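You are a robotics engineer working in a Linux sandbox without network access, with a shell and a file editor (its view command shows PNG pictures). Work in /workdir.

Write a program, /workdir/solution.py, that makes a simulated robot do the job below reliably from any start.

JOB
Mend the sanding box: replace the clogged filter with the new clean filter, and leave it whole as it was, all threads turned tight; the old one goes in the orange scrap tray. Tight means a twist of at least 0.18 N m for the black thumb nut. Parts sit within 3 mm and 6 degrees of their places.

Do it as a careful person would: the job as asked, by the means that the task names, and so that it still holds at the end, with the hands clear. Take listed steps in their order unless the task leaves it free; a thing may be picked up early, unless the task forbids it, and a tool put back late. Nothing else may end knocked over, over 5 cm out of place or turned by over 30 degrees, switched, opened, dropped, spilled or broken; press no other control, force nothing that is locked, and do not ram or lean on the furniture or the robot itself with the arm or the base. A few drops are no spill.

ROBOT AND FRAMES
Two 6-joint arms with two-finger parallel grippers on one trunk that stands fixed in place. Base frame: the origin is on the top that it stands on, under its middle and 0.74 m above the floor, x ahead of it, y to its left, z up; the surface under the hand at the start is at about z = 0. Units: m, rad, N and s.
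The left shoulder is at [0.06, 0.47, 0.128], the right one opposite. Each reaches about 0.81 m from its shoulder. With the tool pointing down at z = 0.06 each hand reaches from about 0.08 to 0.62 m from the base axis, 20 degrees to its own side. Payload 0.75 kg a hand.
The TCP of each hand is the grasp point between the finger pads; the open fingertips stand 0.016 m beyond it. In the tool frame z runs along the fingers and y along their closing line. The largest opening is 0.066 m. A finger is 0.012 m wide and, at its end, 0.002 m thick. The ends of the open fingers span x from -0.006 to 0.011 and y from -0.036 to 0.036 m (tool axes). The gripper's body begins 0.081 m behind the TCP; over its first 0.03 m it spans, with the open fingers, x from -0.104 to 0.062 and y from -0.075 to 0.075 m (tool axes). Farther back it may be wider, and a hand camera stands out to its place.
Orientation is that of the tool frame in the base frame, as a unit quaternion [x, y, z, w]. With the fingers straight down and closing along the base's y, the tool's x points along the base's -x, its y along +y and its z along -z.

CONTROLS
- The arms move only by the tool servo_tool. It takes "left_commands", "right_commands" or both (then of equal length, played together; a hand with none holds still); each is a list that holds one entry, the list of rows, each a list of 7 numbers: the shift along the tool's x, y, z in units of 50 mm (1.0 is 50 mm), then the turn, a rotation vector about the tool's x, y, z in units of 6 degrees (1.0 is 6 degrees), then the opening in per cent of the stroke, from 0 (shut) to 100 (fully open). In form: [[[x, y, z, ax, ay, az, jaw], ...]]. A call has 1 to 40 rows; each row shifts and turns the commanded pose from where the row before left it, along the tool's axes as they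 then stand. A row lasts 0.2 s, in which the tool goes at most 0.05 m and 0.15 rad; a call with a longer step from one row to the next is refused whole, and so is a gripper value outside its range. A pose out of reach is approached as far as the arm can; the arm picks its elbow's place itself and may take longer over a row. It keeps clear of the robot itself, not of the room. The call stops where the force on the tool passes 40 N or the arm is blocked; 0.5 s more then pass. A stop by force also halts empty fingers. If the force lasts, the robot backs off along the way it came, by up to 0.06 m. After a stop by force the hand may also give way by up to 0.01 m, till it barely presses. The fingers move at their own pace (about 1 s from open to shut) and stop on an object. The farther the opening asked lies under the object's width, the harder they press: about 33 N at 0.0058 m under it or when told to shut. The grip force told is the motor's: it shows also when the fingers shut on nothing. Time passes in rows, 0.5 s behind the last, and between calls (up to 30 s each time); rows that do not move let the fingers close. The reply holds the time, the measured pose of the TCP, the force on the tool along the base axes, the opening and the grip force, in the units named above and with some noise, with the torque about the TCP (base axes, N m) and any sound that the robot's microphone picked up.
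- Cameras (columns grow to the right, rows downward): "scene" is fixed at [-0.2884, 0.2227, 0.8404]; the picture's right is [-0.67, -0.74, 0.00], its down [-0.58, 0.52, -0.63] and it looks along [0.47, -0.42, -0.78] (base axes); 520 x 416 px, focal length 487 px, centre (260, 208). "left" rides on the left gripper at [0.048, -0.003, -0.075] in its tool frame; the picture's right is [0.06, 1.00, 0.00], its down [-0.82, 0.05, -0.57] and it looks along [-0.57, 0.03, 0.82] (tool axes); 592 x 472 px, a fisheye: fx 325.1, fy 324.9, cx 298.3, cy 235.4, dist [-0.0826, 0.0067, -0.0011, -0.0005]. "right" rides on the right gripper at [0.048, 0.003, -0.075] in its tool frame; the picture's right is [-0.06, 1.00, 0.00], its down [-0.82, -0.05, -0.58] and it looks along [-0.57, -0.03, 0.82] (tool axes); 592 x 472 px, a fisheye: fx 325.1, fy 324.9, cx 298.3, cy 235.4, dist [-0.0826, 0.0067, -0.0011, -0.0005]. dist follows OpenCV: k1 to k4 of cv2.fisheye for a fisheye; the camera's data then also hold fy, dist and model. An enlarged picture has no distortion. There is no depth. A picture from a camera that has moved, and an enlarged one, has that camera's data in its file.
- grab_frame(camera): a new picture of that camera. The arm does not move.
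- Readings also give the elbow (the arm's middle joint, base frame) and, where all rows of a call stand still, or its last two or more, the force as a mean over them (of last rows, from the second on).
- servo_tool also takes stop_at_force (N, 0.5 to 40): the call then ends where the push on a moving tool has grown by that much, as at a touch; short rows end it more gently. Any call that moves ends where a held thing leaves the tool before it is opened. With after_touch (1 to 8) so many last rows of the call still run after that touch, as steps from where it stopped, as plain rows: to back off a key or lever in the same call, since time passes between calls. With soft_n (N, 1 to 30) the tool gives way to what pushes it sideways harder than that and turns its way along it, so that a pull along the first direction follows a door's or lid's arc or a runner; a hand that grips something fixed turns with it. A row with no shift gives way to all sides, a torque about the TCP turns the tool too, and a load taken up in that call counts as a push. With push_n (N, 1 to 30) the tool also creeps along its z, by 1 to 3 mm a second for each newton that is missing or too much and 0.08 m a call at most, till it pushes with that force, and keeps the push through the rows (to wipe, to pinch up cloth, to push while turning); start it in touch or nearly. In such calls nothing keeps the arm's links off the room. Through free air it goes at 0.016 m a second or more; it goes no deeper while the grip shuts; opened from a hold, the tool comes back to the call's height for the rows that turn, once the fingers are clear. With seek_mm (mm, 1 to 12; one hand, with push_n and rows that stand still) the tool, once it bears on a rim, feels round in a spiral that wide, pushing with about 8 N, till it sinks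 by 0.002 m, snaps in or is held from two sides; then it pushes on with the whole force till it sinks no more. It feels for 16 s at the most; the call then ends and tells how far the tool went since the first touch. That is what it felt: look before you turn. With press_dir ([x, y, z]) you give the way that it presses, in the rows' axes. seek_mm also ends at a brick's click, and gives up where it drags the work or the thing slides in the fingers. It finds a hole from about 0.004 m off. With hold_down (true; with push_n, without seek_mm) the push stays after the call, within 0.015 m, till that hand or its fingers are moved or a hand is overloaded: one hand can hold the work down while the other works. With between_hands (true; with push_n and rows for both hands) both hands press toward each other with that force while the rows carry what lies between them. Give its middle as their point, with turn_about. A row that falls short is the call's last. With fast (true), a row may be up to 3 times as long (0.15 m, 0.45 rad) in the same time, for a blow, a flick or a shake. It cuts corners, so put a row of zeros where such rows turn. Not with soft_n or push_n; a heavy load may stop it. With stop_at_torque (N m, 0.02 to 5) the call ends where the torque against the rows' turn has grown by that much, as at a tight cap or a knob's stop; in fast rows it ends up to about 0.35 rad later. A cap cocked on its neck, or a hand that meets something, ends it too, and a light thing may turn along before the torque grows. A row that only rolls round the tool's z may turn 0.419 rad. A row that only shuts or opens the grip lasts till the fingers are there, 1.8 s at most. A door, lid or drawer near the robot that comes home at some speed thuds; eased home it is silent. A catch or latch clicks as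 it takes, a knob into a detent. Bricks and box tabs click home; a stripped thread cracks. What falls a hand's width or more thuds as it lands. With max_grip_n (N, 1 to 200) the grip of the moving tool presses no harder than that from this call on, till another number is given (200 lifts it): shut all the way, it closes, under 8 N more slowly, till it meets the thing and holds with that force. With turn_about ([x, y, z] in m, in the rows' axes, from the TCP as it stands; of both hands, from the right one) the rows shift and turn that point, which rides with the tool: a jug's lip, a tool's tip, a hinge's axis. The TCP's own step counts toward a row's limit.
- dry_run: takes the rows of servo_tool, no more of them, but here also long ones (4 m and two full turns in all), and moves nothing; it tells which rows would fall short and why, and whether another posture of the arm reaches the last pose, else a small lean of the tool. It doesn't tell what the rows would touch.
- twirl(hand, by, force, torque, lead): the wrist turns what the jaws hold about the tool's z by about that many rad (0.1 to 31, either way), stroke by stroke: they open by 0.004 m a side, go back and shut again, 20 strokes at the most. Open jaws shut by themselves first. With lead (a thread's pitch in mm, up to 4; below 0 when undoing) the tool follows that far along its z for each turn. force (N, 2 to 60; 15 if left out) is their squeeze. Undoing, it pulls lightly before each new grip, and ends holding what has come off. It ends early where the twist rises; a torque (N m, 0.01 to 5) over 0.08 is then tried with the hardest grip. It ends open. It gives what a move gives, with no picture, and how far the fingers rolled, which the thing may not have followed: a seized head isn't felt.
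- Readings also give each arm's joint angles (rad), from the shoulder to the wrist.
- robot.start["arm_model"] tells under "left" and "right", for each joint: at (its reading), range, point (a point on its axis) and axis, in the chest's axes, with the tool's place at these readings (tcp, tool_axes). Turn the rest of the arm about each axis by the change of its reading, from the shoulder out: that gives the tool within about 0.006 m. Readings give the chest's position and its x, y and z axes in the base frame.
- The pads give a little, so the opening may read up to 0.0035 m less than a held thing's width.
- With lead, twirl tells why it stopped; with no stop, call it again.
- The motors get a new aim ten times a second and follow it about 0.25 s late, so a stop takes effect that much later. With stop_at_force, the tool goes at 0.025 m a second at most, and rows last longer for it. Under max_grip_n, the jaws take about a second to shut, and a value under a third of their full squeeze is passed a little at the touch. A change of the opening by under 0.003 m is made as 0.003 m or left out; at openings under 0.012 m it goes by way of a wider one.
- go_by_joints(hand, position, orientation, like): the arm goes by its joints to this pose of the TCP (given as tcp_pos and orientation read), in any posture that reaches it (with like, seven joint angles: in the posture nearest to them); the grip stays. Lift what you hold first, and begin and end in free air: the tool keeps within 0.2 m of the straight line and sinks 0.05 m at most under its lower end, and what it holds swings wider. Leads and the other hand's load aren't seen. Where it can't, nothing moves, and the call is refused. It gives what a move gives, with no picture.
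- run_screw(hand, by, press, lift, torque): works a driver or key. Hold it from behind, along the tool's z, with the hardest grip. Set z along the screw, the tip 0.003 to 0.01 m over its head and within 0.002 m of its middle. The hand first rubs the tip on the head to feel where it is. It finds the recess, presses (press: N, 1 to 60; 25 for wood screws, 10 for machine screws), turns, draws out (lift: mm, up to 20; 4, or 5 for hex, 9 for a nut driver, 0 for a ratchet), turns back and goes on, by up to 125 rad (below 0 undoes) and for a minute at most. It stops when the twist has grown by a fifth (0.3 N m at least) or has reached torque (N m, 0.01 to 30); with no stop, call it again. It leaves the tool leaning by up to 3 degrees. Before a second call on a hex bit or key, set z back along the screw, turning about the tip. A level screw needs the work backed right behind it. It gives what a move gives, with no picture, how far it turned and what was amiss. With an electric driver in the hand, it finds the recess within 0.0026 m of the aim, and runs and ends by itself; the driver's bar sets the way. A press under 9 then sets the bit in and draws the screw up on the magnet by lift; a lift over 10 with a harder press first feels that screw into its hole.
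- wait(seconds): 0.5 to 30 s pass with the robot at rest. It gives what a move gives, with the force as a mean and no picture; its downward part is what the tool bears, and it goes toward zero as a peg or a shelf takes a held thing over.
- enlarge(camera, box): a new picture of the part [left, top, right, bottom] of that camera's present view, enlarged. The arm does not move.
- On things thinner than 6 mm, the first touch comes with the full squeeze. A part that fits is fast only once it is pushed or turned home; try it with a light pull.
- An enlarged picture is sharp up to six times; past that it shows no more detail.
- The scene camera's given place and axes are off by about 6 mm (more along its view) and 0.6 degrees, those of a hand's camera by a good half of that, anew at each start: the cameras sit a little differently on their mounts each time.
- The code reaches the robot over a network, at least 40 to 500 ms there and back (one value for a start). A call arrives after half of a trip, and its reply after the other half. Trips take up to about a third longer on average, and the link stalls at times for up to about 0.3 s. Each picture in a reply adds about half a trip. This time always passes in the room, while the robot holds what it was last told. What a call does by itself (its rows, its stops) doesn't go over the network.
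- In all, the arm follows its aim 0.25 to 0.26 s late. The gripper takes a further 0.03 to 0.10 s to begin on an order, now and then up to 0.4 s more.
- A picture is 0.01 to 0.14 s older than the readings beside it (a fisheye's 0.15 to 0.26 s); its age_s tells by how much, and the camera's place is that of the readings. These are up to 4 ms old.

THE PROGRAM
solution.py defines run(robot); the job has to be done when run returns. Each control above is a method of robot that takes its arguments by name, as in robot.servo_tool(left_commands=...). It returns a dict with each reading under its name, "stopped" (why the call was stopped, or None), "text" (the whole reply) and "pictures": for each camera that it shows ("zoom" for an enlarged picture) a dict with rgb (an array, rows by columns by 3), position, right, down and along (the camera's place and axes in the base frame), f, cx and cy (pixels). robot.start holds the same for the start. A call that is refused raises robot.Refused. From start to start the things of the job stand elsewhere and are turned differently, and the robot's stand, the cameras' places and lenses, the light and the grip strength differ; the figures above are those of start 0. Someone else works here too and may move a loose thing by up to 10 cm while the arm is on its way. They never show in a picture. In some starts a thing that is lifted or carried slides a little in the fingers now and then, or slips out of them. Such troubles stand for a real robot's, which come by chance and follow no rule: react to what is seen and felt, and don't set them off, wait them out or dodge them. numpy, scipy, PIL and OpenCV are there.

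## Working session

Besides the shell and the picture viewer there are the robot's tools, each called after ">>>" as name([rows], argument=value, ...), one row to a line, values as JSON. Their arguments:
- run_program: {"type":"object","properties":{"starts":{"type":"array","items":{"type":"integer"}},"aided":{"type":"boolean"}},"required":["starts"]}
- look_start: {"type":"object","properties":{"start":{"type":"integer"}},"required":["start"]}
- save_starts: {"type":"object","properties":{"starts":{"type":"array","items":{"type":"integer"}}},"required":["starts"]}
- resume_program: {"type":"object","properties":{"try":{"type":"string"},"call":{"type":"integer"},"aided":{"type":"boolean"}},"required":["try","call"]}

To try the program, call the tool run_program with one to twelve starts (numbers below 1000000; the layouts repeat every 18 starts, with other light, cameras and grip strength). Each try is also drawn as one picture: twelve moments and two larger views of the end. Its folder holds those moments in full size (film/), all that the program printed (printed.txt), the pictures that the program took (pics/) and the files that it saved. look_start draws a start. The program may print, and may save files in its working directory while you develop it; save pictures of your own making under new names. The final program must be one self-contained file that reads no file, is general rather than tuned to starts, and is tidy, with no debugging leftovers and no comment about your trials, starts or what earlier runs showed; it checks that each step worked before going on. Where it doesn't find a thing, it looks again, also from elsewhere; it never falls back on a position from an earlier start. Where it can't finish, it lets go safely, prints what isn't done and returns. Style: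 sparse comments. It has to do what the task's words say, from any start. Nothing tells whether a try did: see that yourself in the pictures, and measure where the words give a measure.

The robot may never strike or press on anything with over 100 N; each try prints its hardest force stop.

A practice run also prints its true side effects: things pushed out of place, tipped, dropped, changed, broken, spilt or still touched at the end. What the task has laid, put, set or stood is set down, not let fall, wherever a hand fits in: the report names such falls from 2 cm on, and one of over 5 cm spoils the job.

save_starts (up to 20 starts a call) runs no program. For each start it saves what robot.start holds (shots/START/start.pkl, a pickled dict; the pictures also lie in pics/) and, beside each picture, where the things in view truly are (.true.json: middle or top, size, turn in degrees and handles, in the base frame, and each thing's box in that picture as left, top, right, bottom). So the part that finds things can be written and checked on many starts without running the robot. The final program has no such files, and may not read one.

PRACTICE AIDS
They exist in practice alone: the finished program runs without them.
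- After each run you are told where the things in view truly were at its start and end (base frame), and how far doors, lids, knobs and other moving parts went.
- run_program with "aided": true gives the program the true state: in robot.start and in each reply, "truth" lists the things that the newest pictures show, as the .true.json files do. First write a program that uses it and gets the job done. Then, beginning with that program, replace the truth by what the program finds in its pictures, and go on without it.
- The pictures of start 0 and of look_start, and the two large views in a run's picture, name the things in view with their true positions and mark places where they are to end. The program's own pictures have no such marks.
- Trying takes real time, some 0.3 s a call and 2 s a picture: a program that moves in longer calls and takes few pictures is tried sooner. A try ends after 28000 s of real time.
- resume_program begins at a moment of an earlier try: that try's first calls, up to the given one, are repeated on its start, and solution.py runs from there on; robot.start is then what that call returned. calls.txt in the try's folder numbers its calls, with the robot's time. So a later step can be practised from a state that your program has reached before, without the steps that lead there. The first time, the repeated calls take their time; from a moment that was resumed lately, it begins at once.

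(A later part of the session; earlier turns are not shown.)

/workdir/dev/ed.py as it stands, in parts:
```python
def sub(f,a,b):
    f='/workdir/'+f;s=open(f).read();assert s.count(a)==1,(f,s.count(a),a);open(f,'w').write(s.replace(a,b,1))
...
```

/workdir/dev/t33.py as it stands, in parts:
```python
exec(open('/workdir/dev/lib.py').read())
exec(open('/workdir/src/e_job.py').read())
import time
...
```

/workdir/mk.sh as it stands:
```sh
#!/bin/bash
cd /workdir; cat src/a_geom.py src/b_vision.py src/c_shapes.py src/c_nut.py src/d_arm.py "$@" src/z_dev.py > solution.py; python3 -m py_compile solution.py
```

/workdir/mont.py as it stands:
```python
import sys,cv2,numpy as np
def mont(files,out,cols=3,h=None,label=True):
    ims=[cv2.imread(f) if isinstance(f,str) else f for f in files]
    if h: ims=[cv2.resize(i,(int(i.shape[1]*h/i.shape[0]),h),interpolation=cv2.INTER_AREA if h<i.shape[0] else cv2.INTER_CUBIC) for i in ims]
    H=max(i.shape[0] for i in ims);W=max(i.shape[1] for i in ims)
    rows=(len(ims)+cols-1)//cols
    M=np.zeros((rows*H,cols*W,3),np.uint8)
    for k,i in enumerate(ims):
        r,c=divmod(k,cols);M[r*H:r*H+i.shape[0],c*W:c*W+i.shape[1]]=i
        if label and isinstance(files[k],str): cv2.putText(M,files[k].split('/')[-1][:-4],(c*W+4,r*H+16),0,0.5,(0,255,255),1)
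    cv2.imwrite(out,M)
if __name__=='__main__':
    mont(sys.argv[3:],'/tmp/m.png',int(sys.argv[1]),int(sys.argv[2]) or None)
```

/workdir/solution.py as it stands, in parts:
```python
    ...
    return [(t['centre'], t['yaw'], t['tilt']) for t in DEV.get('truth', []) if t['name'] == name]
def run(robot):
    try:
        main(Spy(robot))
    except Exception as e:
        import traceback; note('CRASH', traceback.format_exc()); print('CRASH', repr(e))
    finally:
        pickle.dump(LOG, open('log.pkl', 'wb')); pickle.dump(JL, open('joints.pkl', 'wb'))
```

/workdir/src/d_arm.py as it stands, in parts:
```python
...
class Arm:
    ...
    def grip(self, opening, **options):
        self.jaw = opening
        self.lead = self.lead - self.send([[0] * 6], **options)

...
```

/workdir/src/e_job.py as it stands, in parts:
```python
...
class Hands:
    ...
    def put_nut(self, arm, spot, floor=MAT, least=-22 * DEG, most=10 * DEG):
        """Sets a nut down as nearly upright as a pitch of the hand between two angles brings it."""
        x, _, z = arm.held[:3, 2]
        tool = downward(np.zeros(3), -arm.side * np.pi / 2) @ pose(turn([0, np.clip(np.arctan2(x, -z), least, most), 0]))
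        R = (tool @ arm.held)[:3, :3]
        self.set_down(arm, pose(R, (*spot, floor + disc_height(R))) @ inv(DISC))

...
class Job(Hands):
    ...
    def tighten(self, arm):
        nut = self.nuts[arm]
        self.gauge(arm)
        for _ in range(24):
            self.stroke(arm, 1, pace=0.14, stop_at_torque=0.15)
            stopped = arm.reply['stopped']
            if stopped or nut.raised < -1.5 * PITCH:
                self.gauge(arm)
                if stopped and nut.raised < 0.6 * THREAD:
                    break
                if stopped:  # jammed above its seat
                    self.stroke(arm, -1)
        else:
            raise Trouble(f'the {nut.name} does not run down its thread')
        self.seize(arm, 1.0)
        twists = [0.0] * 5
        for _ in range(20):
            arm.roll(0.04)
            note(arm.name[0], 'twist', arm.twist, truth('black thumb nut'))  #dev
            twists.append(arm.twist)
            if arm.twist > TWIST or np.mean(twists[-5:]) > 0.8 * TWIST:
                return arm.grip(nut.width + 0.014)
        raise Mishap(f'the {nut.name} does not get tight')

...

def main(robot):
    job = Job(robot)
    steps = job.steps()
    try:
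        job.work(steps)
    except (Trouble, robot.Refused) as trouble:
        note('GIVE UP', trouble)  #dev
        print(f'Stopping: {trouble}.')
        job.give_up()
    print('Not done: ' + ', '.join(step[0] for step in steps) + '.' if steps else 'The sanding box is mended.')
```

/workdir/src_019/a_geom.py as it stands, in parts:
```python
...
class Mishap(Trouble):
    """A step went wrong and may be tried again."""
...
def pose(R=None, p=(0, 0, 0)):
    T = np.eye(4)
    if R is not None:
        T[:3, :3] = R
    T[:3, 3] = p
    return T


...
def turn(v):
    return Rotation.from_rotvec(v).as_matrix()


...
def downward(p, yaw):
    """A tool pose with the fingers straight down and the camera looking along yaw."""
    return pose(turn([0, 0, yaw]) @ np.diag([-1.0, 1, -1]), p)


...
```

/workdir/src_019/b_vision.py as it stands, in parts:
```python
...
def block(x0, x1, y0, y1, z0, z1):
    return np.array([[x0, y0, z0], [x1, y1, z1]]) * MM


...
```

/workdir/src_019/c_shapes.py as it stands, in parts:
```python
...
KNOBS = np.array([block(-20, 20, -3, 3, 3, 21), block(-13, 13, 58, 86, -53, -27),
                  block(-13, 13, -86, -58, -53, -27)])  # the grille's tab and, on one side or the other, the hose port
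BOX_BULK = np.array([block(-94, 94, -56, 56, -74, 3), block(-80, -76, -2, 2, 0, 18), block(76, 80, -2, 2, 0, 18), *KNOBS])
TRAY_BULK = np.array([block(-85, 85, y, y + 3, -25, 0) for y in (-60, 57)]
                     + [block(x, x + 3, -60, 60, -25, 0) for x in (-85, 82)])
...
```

View /tmp/m.png

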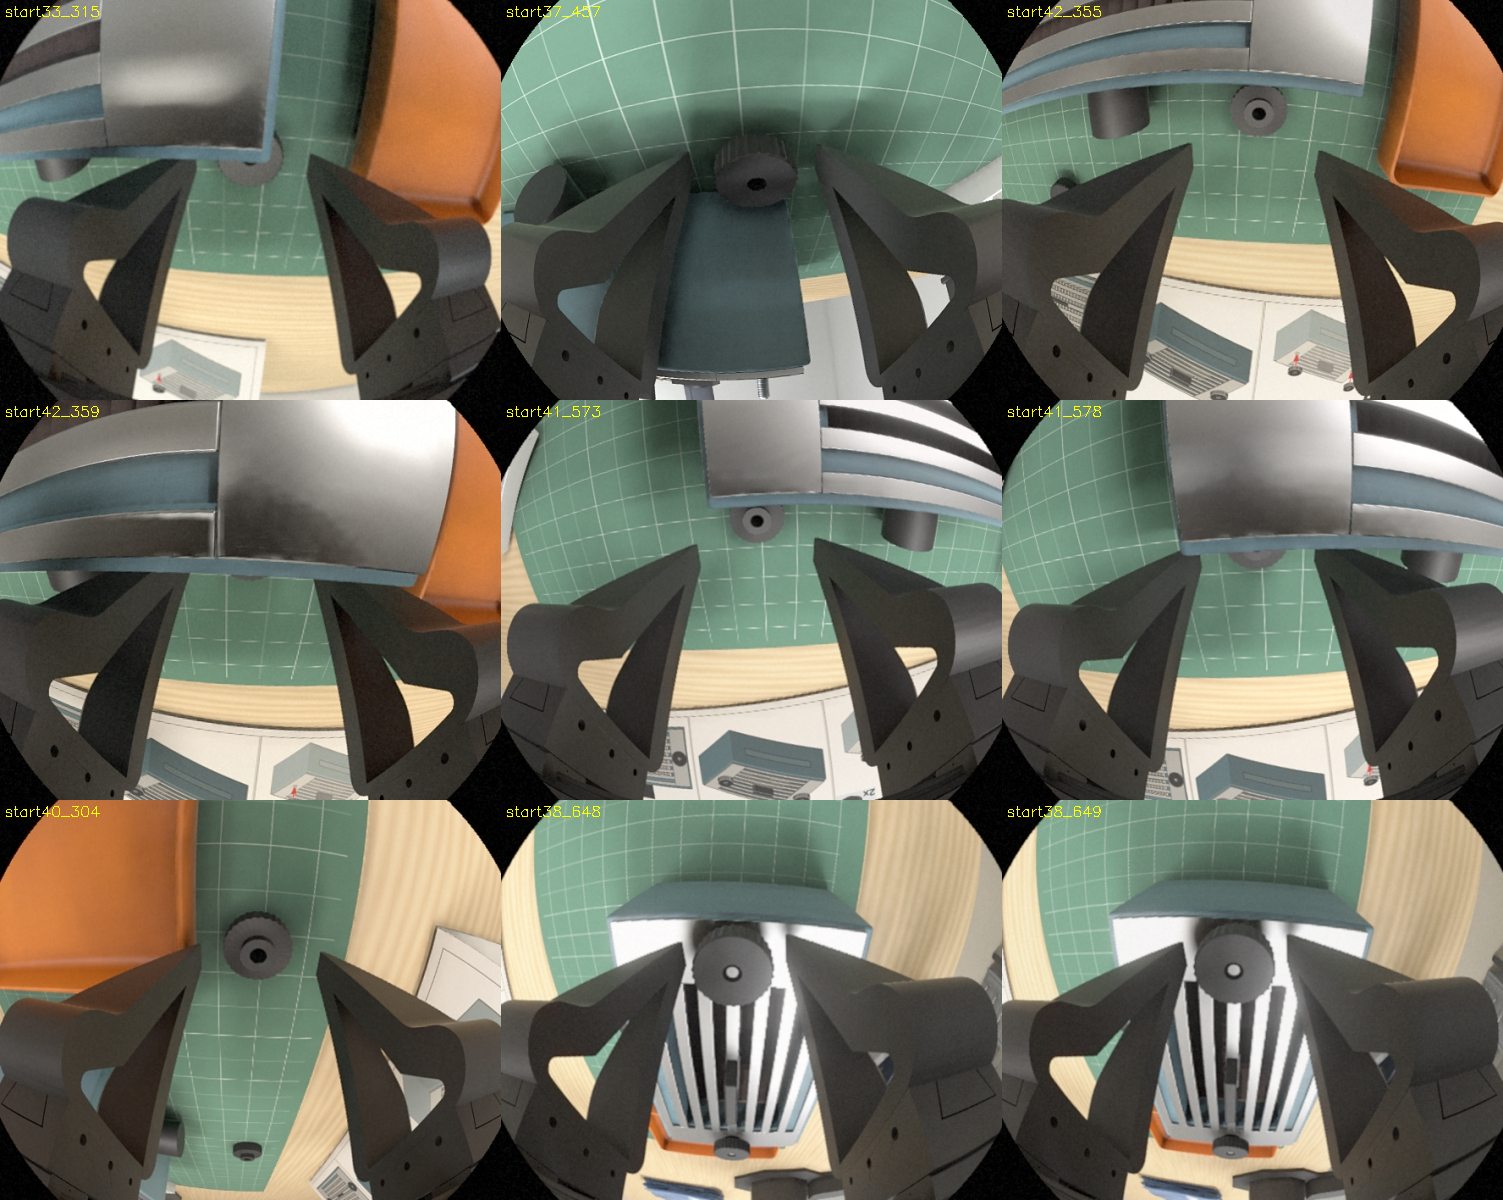

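```bash
cd /workdir; python3 mont.py 2 472 runs/017_start110/pics/022_right.png runs/017_start110/pics/382_right.png runs/017_start110/pics/324_left.png runs/017_start110/pics/361_left.png && echo ok
```

```text
ok
```

View /tmp/m.png

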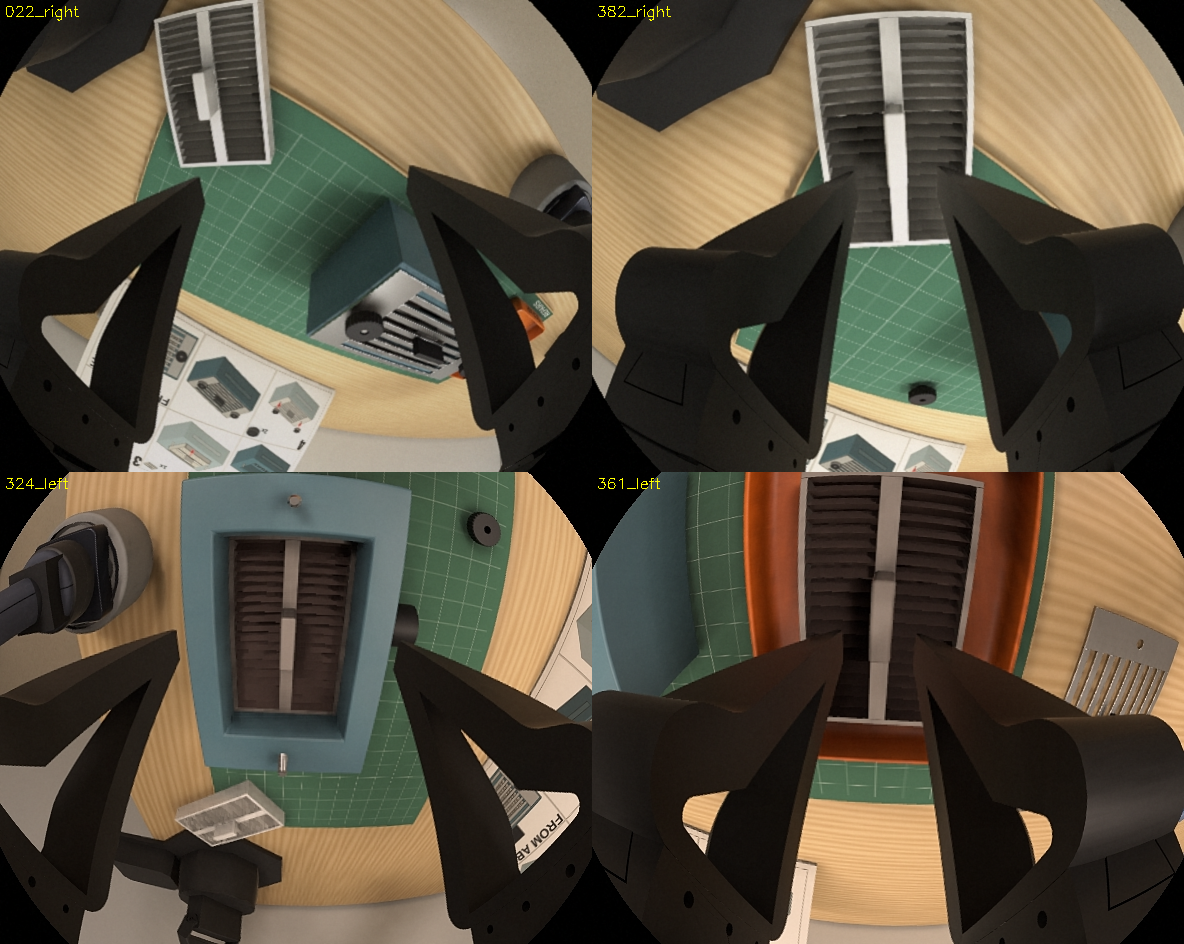

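```bash
cd /workdir; cat > /tmp/p.py <<'EOF'
exec(open('/workdir/dev/ed.py').read())
f='src/e_job.py'
sub(f,'''                return arm.grip(nut.width + 0.014)
        raise Mishap(f'the {nut.name} does not get tight')''','''                print(f'The {nut.name} is tight: the wrist reads {arm.twist:.2f} N m.')
                return arm.grip(nut.width + 0.014)
        raise Mishap(f'the {nut.name} does not get tight')''')
sub(f,'''        tool = downward(np.zeros(3), -arm.side * np.pi / 2) @ pose(turn([0, np.clip(np.arctan2(x, -z), least, most), 0]))
''','''        pitch = np.clip(np.arctan2(x, -z), least, most)
        tool = downward(np.zeros(3), -arm.side * np.pi / 2) @ pose(turn([0, pitch, 0]))
''')
sub('src/c_shapes.py','''BOX_BULK = np.array([block(-94, 94, -56, 56, -74, 3), block(-80, -76, -2, 2, 0, 18), block(76, 80, -2, 2, 0, 18), *KNOBS])''',
'''BOX_BULK = np.array([block(-94, 94, -56, 56, -74, 3), block(-80, -76, -2, 2, 0, 18), block(76, 80, -2, 2, 0, 18),
                     *KNOBS])''')
EOF
python3 /tmp/p.py
cat > fin.sh <<'EOF'
#!/bin/bash
cd /workdir
python3 - <<'PY'
import re
text = ''.join(open('src/' + n).read() for n in ('a_geom.py', 'b_vision.py', 'c_shapes.py', 'c_nut.py', 'd_arm.py', 'e_job.py'))
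text = ''.join(l for l in text.splitlines(True) if '#dev' not in l).replace('def main(robot)', 'def run(robot)')
text = re.sub(r'\n+(# -{20,} .*)\n+', r'\n\n\n\1\n\n', text)
open('solution.py', 'w').write(text.rstrip() + '\n')
PY
python3 -m py_compile solution.py
EOF
chmod +x fin.sh; ./fin.sh; wc solution.py; awk 'length>120{print FILENAME": "FNR": "length}' solution.py; python3 -m pyflakes solution.py 2>&1 | head; grep -n "note(\|DEV\|truth\|open(\|trace(\|keep(\|seen(" solution.py; python3 - <<'EOF'
import ast,collections,re
src=open('/workdir/solution.py').read()
t=ast.parse(src)
defs=set()
for n in ast.walk(t):
    if isinstance(n,(ast.FunctionDef,ast.ClassDef)): defs.add(n.name)
    if isinstance(n,ast.Name) and isinstance(n.ctx,ast.Store): defs.add(n.id)
    if isinstance(n,ast.Attribute) and isinstance(n.ctx,ast.Store): defs.add(n.attr)
    if isinstance(n,ast.arg): defs.add(n.arg)
used=set(n.id for n in ast.walk(t) if isinstance(n,ast.Name) and isinstance(n.ctx,ast.Load))|set(n.attr for n in ast.walk(t) if isinstance(n,ast.Attribute) and isinstance(n.ctx,ast.Load))
print('unused',defs-used)
for f in ast.walk(t):
    if isinstance(f,ast.FunctionDef):
        st=set(n.id for n in ast.walk(f) if isinstance(n,ast.Name) and isinstance(n.ctx,ast.Store))|set(a.arg for a in ast.walk(f) if isinstance(a,ast.arg))
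        ld=set(n.id for n in ast.walk(f) if isinstance(n,ast.Name) and isinstance(n.ctx,ast.Load))
        if st-ld-{'_','self'}: print(f.name,st-ld-{'_','self'})
EOF
grep -n "#" solution.py | cut -c1-170
```

```text
 1430  8775 65932 solution.py
python3.13: No module named pyflakes
unused {'run', '__add__', '_', '__init__'}
30:# ---------------------------------------------------------------- poses
109:# ---------------------------------------------------------------- pictures and edge fitting
338:# ---------------------------------------------------------------- the parts, in mm
341:POCKET = 21.5 * MM  # from the top of the box down to the frame of a seated filter
346:PITCH, THREAD = 1 * MM, 6 * MM  # of a stud, and the length over which a nut engages it
419:                  block(-13, 13, -86, -58, -53, -27)])  # the grille's tab and, on one side or the other, the hose port
429:# ---------------------------------------------------------------- a nut that may have fallen over
431:NUT_STEPS = ((13.6, -10, 0), (6.9, -15, -10))  # radius and extent along the axis of the disc and of the hub
432:DISC = shift(z=-5 * MM)  # the middle of the disc
517:# ---------------------------------------------------------------- an arm and its camera
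520:FRICTION = np.array([1.5, 17, 6.5, 2.5, 2.5, 2.0]) * 1e-3  # rad by which each joint trails its command
521:PRESSING = 12.5  # N that friction alone doesn't give
541:        self.error = np.zeros(6)  # from the tool as it is read to the tool as it truly stands
542:        self.lead = np.zeros(6)  # of the joints' commands over their readings
544:        self.load = self.held = None  # the part in the fingers and its pose in the tool's frame
709:# ---------------------------------------------------------------- finding and handling parts
711:CARRY = 0.16  # height of the TCP at which a part in the hand clears the box
712:LOW = 0.025  # nearer than this to a part, the fingers have no room to move far sideways
713:TAB = (3.8 * MM, 0, 22 * MM)  # where the TCP stands when the pads hold a tab by its middle
714:SWING = 2.7  # how far the wrist rolls either way
715:CONTACT = 5.5  # N of upward force that friction alone doesn't give
716:FLOORS = np.array([5, 88, 42, 60]) * MM  # table or mat, top of the box, bottom of the pocket, filter
717:ELBOW_ROOM = 0.23  # a raised hand any nearer to the shoulder swings the elbow far out behind
718:LEANING = 14 * DEG  # a part that is tilted more is first laid flat
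719:LEAFLET = 0.42, 0.36  # it stands beyond this x and to the right of this y, and shows pictures of the parts
720:CLEARING = np.array([0.37, 0.54])  # from the box to where the left hand has room to lean over
721:MIDWAY = np.array([0.305, -0.02])  # both hands reach here
733:        self.height = height  # of its origin over its foot
734:        self.width = width  # opening at which the fingers hold it
736:        self.spots = list(spots)  # where it may be parked: x and y from the box, and the height of the floor
741:        self.loose, self.raised = False, 0.0  # of a nut: off its stud, or so far above its seat
742:        self.upset = False  # of a nut: not known to be upright
928:                    self.sight(arm, part)  # from this low the box may hide it; the grip will tell
1086:# ---------------------------------------------------------------- the job
1088:TWIST = 0.36  # N m read at the wrist: the 0.18 asked for, the joint's friction and a margin
1316:                if stopped:  # jammed above its seat
```

```bash
cd /workdir; rm -rf src_020; cp -r src src_020; md5sum solution.py
```

```text
58ae4c011fc45a7653ba57d3ac201706  solution.py
```

>>> run_program(starts=[210,211,212,213,214,215,216,217,218,219,220,221])

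```text
start 210: the program ran to its end; ended at 1176 s after 793 calls; force stops 0; side effects: none; picture: runs/023_start210/film.png
truly, at the start (base frame, m): clean filter middle [0.081, -0.206, 0.03], turned 166.0 degrees; slatted grille middle [0.16, -0.045, 0.095], turned -90.0 degrees; black thumb nut middle [0.16, 0.033, 0.094], turned -90.0 degrees; black thumb nut middle [0.16, -0.123, 0.094], turned -90.0 degrees; clogged filter middle [0.16, -0.045, 0.062], turned -90.0 degrees; scrap tray top [0.185, 0.155, 0.014], turned -90.0 degrees; sanding box middle [0.175, -0.045, 0.056], turned -90.0 degrees; repair board middle [0.21, -0.045, 0.005], turned -90.0 degrees; sanding box leaflet middle [0.499, -0.078, 0.133], turned -97.0 degrees; orange scrap tray middle [0.185, 0.155, 0.023], turned -90.0 degrees
truly, at the end (base frame, m): clean filter middle [0.161, -0.045, 0.062], turned 90.0 degrees; slatted grille middle [0.16, -0.046, 0.094], turned -90.0 degrees; black thumb nut middle [0.16, 0.033, 0.094], turned -170.0 degrees; black thumb nut middle [0.16, -0.123, 0.094], turned -158.0 degrees; clogged filter middle [0.182, 0.152, 0.034], turned 0.0 degrees; scrap tray top [0.185, 0.155, 0.014], turned -90.0 degrees; orange scrap tray middle [0.185, 0.155, 0.023], turned -90.0 degrees; sanding box middle [0.175, -0.045, 0.056], turned -90.0 degrees; repair board middle [0.21, -0.045, 0.005], turned -90.0 degrees; folded blue t-shirt middle [0.31, 0.653, 0.031], turned -89.0 degrees; sanding box leaflet middle [0.499, -0.078, 0.133], turned -97.0 degrees; folded blue t-shirt middle [0.313, 0.657, 0.01], turned -91.0 degrees
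The left nut is tight: the wrist reads 0.37 N m.
The right nut is tight: the wrist reads 0.40 N m.
The sanding box is mended.

start 211: the program ran to its end; ended at 1329 s after 770 calls; force stops 0; side effects: none; picture: runs/023_start211/film.png
truly, at the start (base frame, m): clean filter middle [0.077, -0.198, 0.029], turned -26.0 degrees; slatted grille middle [0.16, 0.005, 0.095], turned -90.0 degrees; black thumb nut middle [0.16, 0.083, 0.094], turned -90.0 degrees; black thumb nut middle [0.16, -0.073, 0.094], turned -90.0 degrees; clogged filter middle [0.16, 0.005, 0.062], turned -90.0 degrees; scrap tray top [0.185, 0.205, 0.014], turned -90.0 degrees; sanding box leaflet middle [0.502, -0.101, 0.133], turned -79.0 degrees; orange scrap tray middle [0.185, 0.205, 0.023], turned -90.0 degrees; sanding box middle [0.175, 0.005, 0.056], turned -90.0 degrees; repair board middle [0.21, 0.005, 0.005], turned -90.0 degrees
truly, at the end (base frame, m): clean filter middle [0.161, 0.005, 0.062], turned -90.0 degrees; slatted grille middle [0.161, 0.003, 0.094], turned -90.0 degrees; black thumb nut middle [0.161, 0.082, 0.094], turned 178.0 degrees; black thumb nut middle [0.161, -0.074, 0.094], turned -163.0 degrees; clogged filter middle [0.185, 0.203, 0.034], turned 0.0 degrees; scrap tray top [0.185, 0.204, 0.014], turned -90.0 degrees; orange scrap tray middle [0.185, 0.204, 0.023], turned -90.0 degrees; sanding box leaflet middle [0.502, -0.101, 0.133], turned -79.0 degrees; sanding box middle [0.176, 0.004, 0.056], turned -90.0 degrees; repair board middle [0.21, 0.004, 0.005], turned -90.0 degrees
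The left nut is tight: the wrist reads 0.33 N m.
The right nut is tight: the wrist reads 0.41 N m.
The sanding box is mended.

start 212: the program ran to its end; ended at 1202 s after 820 calls; force stops 0; side effects: none; picture: runs/023_start212/film.png
truly, at the start (base frame, m): clean filter middle [0.199, -0.305, 0.03], turned -78.0 degrees; slatted grille middle [0.16, -0.045, 0.095], turned -90.0 degrees; black thumb nut middle [0.16, 0.033, 0.094], turned -90.0 degrees; black thumb nut middle [0.16, -0.123, 0.094], turned -90.0 degrees; clogged filter middle [0.16, -0.045, 0.062], turned -90.0 degrees; scrap tray top [0.185, 0.155, 0.014], turned -90.0 degrees; folded blue t-shirt middle [0.31, 0.653, 0.031], turned -89.0 degrees; sanding box middle [0.175, -0.045, 0.056], turned -90.0 degrees; repair board middle [0.21, -0.045, 0.005], turned -90.0 degrees; sanding box leaflet middle [0.512, -0.023, 0.133], turned -83.0 degrees
truly, at the end (base frame, m): clean filter middle [0.161, -0.046, 0.062], turned -90.0 degrees; slatted grille middle [0.162, -0.046, 0.094], turned -90.0 degrees; black thumb nut middle [0.161, 0.032, 0.094], turned -159.0 degrees; black thumb nut middle [0.16, -0.124, 0.094], turned -157.0 degrees; clogged filter middle [0.187, 0.153, 0.034], turned 0.0 degrees; scrap tray top [0.186, 0.154, 0.014], turned -90.0 degrees; orange scrap tray middle [0.186, 0.154, 0.023], turned -90.0 degrees; sanding box middle [0.176, -0.046, 0.056], turned -90.0 degrees; repair board middle [0.211, -0.045, 0.005], turned -90.0 degrees; folded blue t-shirt middle [0.31, 0.653, 0.031], turned -89.0 degrees; sanding box leaflet middle [0.512, -0.023, 0.133], turned -83.0 degrees
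The left nut is tight: the wrist reads 0.40 N m.
The right nut is tight: the wrist reads 0.38 N m.
The sanding box is mended.

start 213: the program ran to its end; ended at 1133 s after 720 calls; force stops 0; side effects: none; picture: runs/023_start213/film.png
truly, at the start (base frame, m): clean filter middle [0.196, -0.301, 0.03], turned -175.0 degrees; slatted grille middle [0.16, -0.045, 0.095], turned -90.0 degrees; black thumb nut middle [0.16, 0.033, 0.094], turned -90.0 degrees; black thumb nut middle [0.16, -0.123, 0.094], turned -90.0 degrees; clogged filter middle [0.16, -0.045, 0.062], turned -90.0 degrees; scrap tray top [0.185, 0.155, 0.014], turned -90.0 degrees; sanding box middle [0.175, -0.045, 0.056], turned -90.0 degrees; repair board middle [0.21, -0.045, 0.005], turned -90.0 degrees; orange scrap tray middle [0.185, 0.155, 0.023], turned -90.0 degrees; sanding box leaflet middle [0.525, -0.145, 0.133], turned -98.0 degrees
truly, at the end (base frame, m): clean filter middle [0.161, -0.045, 0.062], turned -90.0 degrees; slatted grille middle [0.161, -0.047, 0.094], turned -90.0 degrees; black thumb nut middle [0.161, 0.032, 0.094], turned -168.0 degrees; black thumb nut middle [0.16, -0.124, 0.094], turned -172.0 degrees; clogged filter middle [0.186, 0.154, 0.034], turned 0.0 degrees; scrap tray top [0.185, 0.154, 0.014], turned -90.0 degrees; orange scrap tray middle [0.185, 0.154, 0.023], turned -90.0 degrees; sanding box middle [0.176, -0.046, 0.056], turned -90.0 degrees; repair board middle [0.21, -0.046, 0.005], turned -90.0 degrees; sanding box leaflet middle [0.525, -0.145, 0.133], turned -98.0 degrees; folded blue t-shirt middle [0.31, 0.653, 0.031], turned -89.0 degrees; folded blue t-shirt middle [0.313, 0.657, 0.01], turned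 -91.0 degrees
The left nut is tight: the wrist reads 0.35 N m.
The right nut is tight: the wrist reads 0.40 N m.
The sanding box is mended.

start 214: the program ran to its end; ended at 1104 s after 821 calls; force stops 0; side effects: none; picture: runs/023_start214/film.png
truly, at the start (base frame, m): clean filter middle [0.167, -0.268, 0.03], turned -44.0 degrees; slatted grille middle [0.16, -0.045, 0.095], turned -90.0 degrees; black thumb nut middle [0.16, 0.033, 0.094], turned -90.0 degrees; black thumb nut middle [0.16, -0.123, 0.094], turned -90.0 degrees; clogged filter middle [0.16, -0.045, 0.062], turned -90.0 degrees; scrap tray top [0.185, 0.155, 0.014], turned -90.0 degrees; sanding box middle [0.175, -0.045, 0.056], turned -90.0 degrees; repair board middle [0.21, -0.045, 0.005], turned -90.0 degrees; sanding box leaflet middle [0.474, -0.085, 0.133], turned -92.0 degrees; orange scrap tray middle [0.185, 0.155, 0.023], turned -90.0 degrees
truly, at the end (base frame, m): clean filter middle [0.159, -0.045, 0.062], turned -90.0 degrees; slatted grille middle [0.159, -0.046, 0.094], turned -89.0 degrees; black thumb nut middle [0.158, 0.033, 0.094], turned 158.0 degrees; black thumb nut middle [0.16, -0.123, 0.094], turned -152.0 degrees; clogged filter middle [0.183, 0.15, 0.034], turned 0.0 degrees; scrap tray top [0.185, 0.154, 0.014], turned -90.0 degrees; orange scrap tray middle [0.185, 0.154, 0.023], turned -90.0 degrees; sanding box middle [0.174, -0.045, 0.056], turned -90.0 degrees; sanding box leaflet middle [0.474, -0.085, 0.133], turned -92.0 degrees; repair board middle [0.21, -0.046, 0.005], turned -90.0 degrees; folded blue t-shirt middle [0.31, 0.653, 0.031], turned -89.0 degrees
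Trying again: the left hand presses against something.
Trying again: the left hand presses against something.
The left nut is tight: the wrist reads 0.36 N m.
The right nut is tight: the wrist reads 0.36 N m.
The sanding box is mended.

start 215: the program ran to its end; ended at 1331 s after 884 calls; force stops 0; side effects: none; picture: runs/023_start215/film.png
truly, at the start (base frame, m): clean filter middle [0.106, -0.297, 0.03], turned 138.0 degrees; slatted grille middle [0.16, -0.045, 0.095], turned -90.0 degrees; black thumb nut middle [0.16, 0.033, 0.094], turned -90.0 degrees; black thumb nut middle [0.16, -0.123, 0.094], turned -90.0 degrees; clogged filter middle [0.16, -0.045, 0.062], turned -90.0 degrees; scrap tray top [0.185, 0.155, 0.014], turned -90.0 degrees; sanding box middle [0.175, -0.045, 0.056], turned -90.0 degrees; repair board middle [0.21, -0.045, 0.005], turned -90.0 degrees; sanding box leaflet middle [0.513, 0.043, 0.133], turned -81.0 degrees; orange scrap tray middle [0.185, 0.155, 0.023], turned -90.0 degrees
truly, at the end (base frame, m): clean filter middle [0.16, -0.044, 0.062], turned 90.0 degrees; slatted grille middle [0.162, -0.045, 0.094], turned -90.0 degrees; black thumb nut middle [0.161, 0.033, 0.094], turned -163.0 degrees; black thumb nut middle [0.161, -0.123, 0.094], turned -164.0 degrees; clogged filter middle [0.185, 0.153, 0.034], turned 0.0 degrees; scrap tray top [0.186, 0.155, 0.014], turned -90.0 degrees; orange scrap tray middle [0.186, 0.155, 0.023], turned -90.0 degrees; sanding box middle [0.176, -0.045, 0.056], turned -90.0 degrees; repair board middle [0.211, -0.045, 0.005], turned -90.0 degrees; folded blue t-shirt middle [0.31, 0.653, 0.031], turned -89.0 degrees; folded blue t-shirt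 middle [0.313, 0.657, 0.01], turned -91.0 degrees; sanding box leaflet middle [0.513, 0.043, 0.133], turned -81.0 degrees
Trying again: the grille slipped out of the fingers.
Trying again: the grille slipped out of the fingers.
Trying again: the grille slipped out of the fingers.
The left nut is tight: the wrist reads 0.37 N m.
The right nut is tight: the wrist reads 0.37 N m.
The sanding box is mended.

start 216: the program ran to its end; ended at 1019 s after 739 calls; force stops 0; side effects: none; picture: runs/023_start216/film.png
truly, at the start (base frame, m): clean filter middle [0.106, -0.282, 0.03], turned -99.0 degrees; slatted grille middle [0.16, -0.045, 0.095], turned -90.0 degrees; black thumb nut middle [0.16, 0.033, 0.094], turned -90.0 degrees; black thumb nut middle [0.16, -0.123, 0.094], turned -90.0 degrees; clogged filter middle [0.16, -0.045, 0.062], turned -90.0 degrees; scrap tray top [0.185, 0.155, 0.014], turned -90.0 degrees; folded blue t-shirt middle [0.31, 0.653, 0.031], turned -89.0 degrees; folded blue t-shirt middle [0.313, 0.657, 0.01], turned -91.0 degrees; sanding box middle [0.175, -0.045, 0.056], turned -90.0 degrees; repair board middle [0.21, -0.045, 0.005], turned -90.0 degrees; sanding box leaflet middle [0.532, -0.03, 0.133], turned -78.0 degrees; orange scrap tray middle [0.185, 0.155, 0.023], turned -90.0 degrees
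truly, at the end (base frame, m): clean filter middle [0.159, -0.05, 0.062], turned -91.0 degrees; slatted grille middle [0.161, -0.05, 0.094], turned -91.0 degrees; black thumb nut middle [0.162, 0.029, 0.094], turned -162.0 degrees; black thumb nut middle [0.158, -0.127, 0.094], turned -174.0 degrees; clogged filter middle [0.187, 0.153, 0.034], turned 1.0 degrees; scrap tray top [0.185, 0.154, 0.014], turned -90.0 degrees; orange scrap tray middle [0.185, 0.154, 0.023], turned -90.0 degrees; sanding box middle [0.175, -0.049, 0.056], turned -91.0 degrees; repair board middle [0.21, -0.046, 0.005], turned -90.0 degrees; folded blue t-shirt middle [0.31, 0.653, 0.031], turned -89.0 degrees; folded blue t-shirt middle [0.313, 0.657, 0.01], turned -91.0 degrees; sanding box leaflet middle [0.532, -0.03, 0.133], turned -78.0 degrees
The left nut is tight: the wrist reads 0.38 N m.
The right nut is tight: the wrist reads 0.36 N m.
The sanding box is mended.

start 217: the program ran to its end; ended at 1163 s after 830 calls; force stops 0; side effects: none; picture: runs/023_start217/film.png
truly, at the start (base frame, m): clean filter middle [0.163, -0.249, 0.03], turned 36.0 degrees; slatted grille middle [0.16, 0.005, 0.095], turned -90.0 degrees; black thumb nut middle [0.16, 0.083, 0.094], turned -90.0 degrees; black thumb nut middle [0.16, -0.073, 0.094], turned -90.0 degrees; clogged filter middle [0.16, 0.005, 0.062], turned -90.0 degrees; scrap tray top [0.185, 0.205, 0.014], turned -90.0 degrees; sanding box leaflet middle [0.482, 0.065, 0.133], turned -92.0 degrees; sanding box middle [0.175, 0.005, 0.056], turned -90.0 degrees; orange scrap tray middle [0.185, 0.205, 0.023], turned -90.0 degrees; repair board middle [0.21, 0.005, 0.005], turned -90.0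 degrees
truly, at the end (base frame, m): clean filter middle [0.161, 0.006, 0.062], turned 90.0 degrees; slatted grille middle [0.161, 0.005, 0.094], turned -90.0 degrees; black thumb nut middle [0.161, 0.084, 0.094], turned -160.0 degrees; black thumb nut middle [0.161, -0.072, 0.094], turned -175.0 degrees; clogged filter middle [0.183, 0.203, 0.034], turned 0.0 degrees; scrap tray top [0.185, 0.205, 0.014], turned -90.0 degrees; orange scrap tray middle [0.185, 0.205, 0.023], turned -90.0 degrees; sanding box middle [0.176, 0.006, 0.056], turned -90.0 degrees; sanding box leaflet middle [0.482, 0.065, 0.133], turned -92.0 degrees; repair board middle [0.21, 0.005, 0.005], turned -90.0 degrees; folded blue t-shirt middle [0.31, 0.703, 0.031], turned -89.0 degrees; folded blue t-shirt middle [0.313, 0.707, 0.01], turned -91.0 degrees
The left nut is tight: the wrist reads 0.34 N m.
The right nut is tight: the wrist reads 0.33 N m.
The sanding box is mended.

start 218: the program ran to its end; ended at 1281 s after 866 calls; force stops 0; side effects: none; picture: runs/023_start218/film.png
truly, at the start (base frame, m): clean filter middle [0.095, -0.295, 0.03], turned -145.0 degrees; slatted grille middle [0.16, -0.045, 0.095], turned -90.0 degrees; black thumb nut middle [0.16, 0.033, 0.094], turned -90.0 degrees; black thumb nut middle [0.16, -0.123, 0.094], turned -90.0 degrees; clogged filter middle [0.16, -0.045, 0.062], turned -90.0 degrees; scrap tray top [0.185, 0.155, 0.014], turned -90.0 degrees; sanding box middle [0.175, -0.045, 0.056], turned -90.0 degrees; repair board middle [0.21, -0.045, 0.005], turned -90.0 degrees; orange scrap tray middle [0.185, 0.155, 0.023], turned -90.0 degrees; sanding box leaflet middle [0.52, -0.134, 0.133],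 turned -102.0 degrees
truly, at the end (base frame, m): clean filter middle [0.161, -0.046, 0.062], turned -90.0 degrees; slatted grille middle [0.161, -0.047, 0.094], turned -90.0 degrees; black thumb nut middle [0.161, 0.031, 0.094], turned -170.0 degrees; black thumb nut middle [0.161, -0.125, 0.094], turned -159.0 degrees; clogged filter middle [0.188, 0.153, 0.034], turned -1.0 degrees; scrap tray top [0.185, 0.154, 0.014], turned -90.0 degrees; orange scrap tray middle [0.185, 0.154, 0.023], turned -90.0 degrees; sanding box middle [0.176, -0.047, 0.056], turned -90.0 degrees; sanding box leaflet middle [0.52, -0.134, 0.133], turned -102.0 degrees; repair board middle [0.21, -0.046, 0.005], turned -90.0 degrees
The left nut is tight: the wrist reads 0.35 N m.
Trying again: the fingers missed the right nut.
The right nut is tight: the wrist reads 0.36 N m.
The sanding box is mended.

start 219: the program ran to its end; ended at 1065 s after 792 calls; force stops 0; side effects: none; picture: runs/023_start219/film.png
truly, at the start (base frame, m): clean filter middle [0.081, -0.223, 0.03], turned 176.0 degrees; slatted grille middle [0.16, -0.045, 0.095], turned -90.0 degrees; black thumb nut middle [0.16, 0.033, 0.094], turned -90.0 degrees; black thumb nut middle [0.16, -0.123, 0.094], turned -90.0 degrees; clogged filter middle [0.16, -0.045, 0.062], turned -90.0 degrees; scrap tray top [0.185, 0.155, 0.014], turned -90.0 degrees; sanding box middle [0.175, -0.045, 0.056], turned -90.0 degrees; sanding box leaflet middle [0.509, 0.057, 0.133], turned -91.0 degrees; repair board middle [0.21, -0.045, 0.005], turned -90.0 degrees; orange scrap tray middle [0.185, 0.155, 0.023], turned -90.0 degrees
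truly, at the end (base frame, m): clean filter middle [0.16, -0.043, 0.062], turned 90.0 degrees; slatted grille middle [0.16, -0.044, 0.094], turned -90.0 degrees; black thumb nut middle [0.16, 0.034, 0.094], turned -151.0 degrees; black thumb nut middle [0.16, -0.122, 0.094], turned 87.0 degrees; clogged filter middle [0.182, 0.15, 0.034], turned 0.0 degrees; scrap tray top [0.185, 0.156, 0.014], turned -90.0 degrees; orange scrap tray middle [0.185, 0.156, 0.023], turned -90.0 degrees; sanding box middle [0.175, -0.044, 0.056], turned -90.0 degrees; repair board middle [0.21, -0.044, 0.005], turned -90.0 degrees; sanding box leaflet middle [0.509, 0.057, 0.133], turned -91.0 degrees
The left nut is tight: the wrist reads 0.34 N m.
The right nut is tight: the wrist reads 0.39 N m.
The sanding box is mended.

start 220: the program ran to its end; ended at 1066 s after 796 calls; force stops 0; side effects: none; picture: runs/023_start220/film.png
truly, at the start (base frame, m): clean filter middle [0.124, -0.289, 0.03], turned -55.0 degrees; slatted grille middle [0.16, -0.045, 0.095], turned -90.0 degrees; black thumb nut middle [0.16, 0.033, 0.094], turned -90.0 degrees; black thumb nut middle [0.16, -0.123, 0.094], turned -90.0 degrees; clogged filter middle [0.16, -0.045, 0.062], turned -90.0 degrees; scrap tray top [0.185, 0.155, 0.014], turned -90.0 degrees; sanding box leaflet middle [0.498, -0.077, 0.133], turned -88.0 degrees; orange scrap tray middle [0.185, 0.155, 0.023], turned -90.0 degrees; sanding box middle [0.175, -0.045, 0.056], turned -90.0 degrees; repair board middle [0.21, -0.045, 0.005], turned -90.0 degrees
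truly, at the end (base frame, m): clean filter middle [0.161, -0.043, 0.062], turned -90.0 degrees; slatted grille middle [0.161, -0.042, 0.094], turned -90.0 degrees; black thumb nut middle [0.161, 0.035, 0.094], turned -169.0 degrees; black thumb nut middle [0.161, -0.121, 0.094], turned -175.0 degrees; clogged filter middle [0.184, 0.157, 0.034], turned 0.0 degrees; scrap tray top [0.186, 0.157, 0.014], turned -90.0 degrees; orange scrap tray middle [0.186, 0.157, 0.023], turned -90.0 degrees; sanding box middle [0.176, -0.043, 0.056], turned -90.0 degrees; repair board middle [0.211, -0.043, 0.005], turned -90.0 degrees; sanding box leaflet middle [0.498, -0.077, 0.133], turned -88.0 degrees
The left nut is tight: the wrist reads 0.37 N m.
The right nut is tight: the wrist reads 0.40 N m.
The sanding box is mended.

start 221: the program ran to its end; ended at 1121 s after 796 calls; force stops 0; side effects: none; picture: runs/023_start221/film.png
truly, at the start (base frame, m): clean filter middle [0.165, -0.328, 0.029], turned -48.0 degrees; slatted grille middle [0.16, -0.045, 0.095], turned -90.0 degrees; black thumb nut middle [0.16, 0.033, 0.094], turned -90.0 degrees; black thumb nut middle [0.16, -0.123, 0.094], turned -90.0 degrees; clogged filter middle [0.16, -0.045, 0.062], turned -90.0 degrees; scrap tray top [0.185, 0.155, 0.014], turned -90.0 degrees; sanding box middle [0.175, -0.045, 0.056], turned -90.0 degrees; repair board middle [0.21, -0.045, 0.005], turned -90.0 degrees; orange scrap tray middle [0.185, 0.155, 0.023], turned -90.0 degrees; sanding box leaflet middle [0.514, -0.125, 0.133], turned -80.0 degrees
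truly, at the end (base frame, m): clean filter middle [0.161, -0.046, 0.062], turned -90.0 degrees; slatted grille middle [0.161, -0.046, 0.094], turned -90.0 degrees; black thumb nut middle [0.161, 0.033, 0.094], turned 121.0 degrees; black thumb nut middle [0.16, -0.123, 0.094], turned -173.0 degrees; clogged filter middle [0.182, 0.155, 0.034], turned -1.0 degrees; scrap tray top [0.185, 0.155, 0.014], turned -90.0 degrees; orange scrap tray middle [0.185, 0.155, 0.023], turned -90.0 degrees; sanding box middle [0.176, -0.046, 0.056], turned -90.0 degrees; repair board middle [0.21, -0.045, 0.005], turned -90.0 degrees; sanding box leaflet middle [0.514, -0.125, 0.133], turned -80.0 degrees
Trying again: the fingers missed the left nut.
The left nut is tight: the wrist reads 0.36 N m.
The right nut is tight: the wrist reads 0.35 N m.
The sanding box is mended.
```

```bash
cd /workdir; md5sum solution.py; ls runs/023_start214; sed -n '1,6p;100,104p' runs/023_start214/calls.txt | cut -c1-300; cat runs/023_start214/printed.txt
```

```text
58ae4c011fc45a7653ba57d3ac201706  solution.py
calls.txt
film
film.png
pics
printed.txt
solution.py
1 3.6 s servo_tool
2 5.6 s servo_tool
3 5.6 s grab_frame
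4 7.0 s servo_tool
5 8.4 s servo_tool
6 10.4 s servo_tool
100 151.8 s servo_tool
101 152.7 s servo_tool
102 153.7 s servo_tool
103 154.5 s servo_tool
104 156.3 s servo_tool
Trying again: the left hand presses against something.
Trying again: the left hand presses against something.
The left nut is tight: the wrist reads 0.36 N m.
The right nut is tight: the wrist reads 0.36 N m.
The sanding box is mended.
```

```bash
cd /workdir; cp solution.py final_023.py; ./mk.sh src/e_job.py
```

```text
(no output)
```

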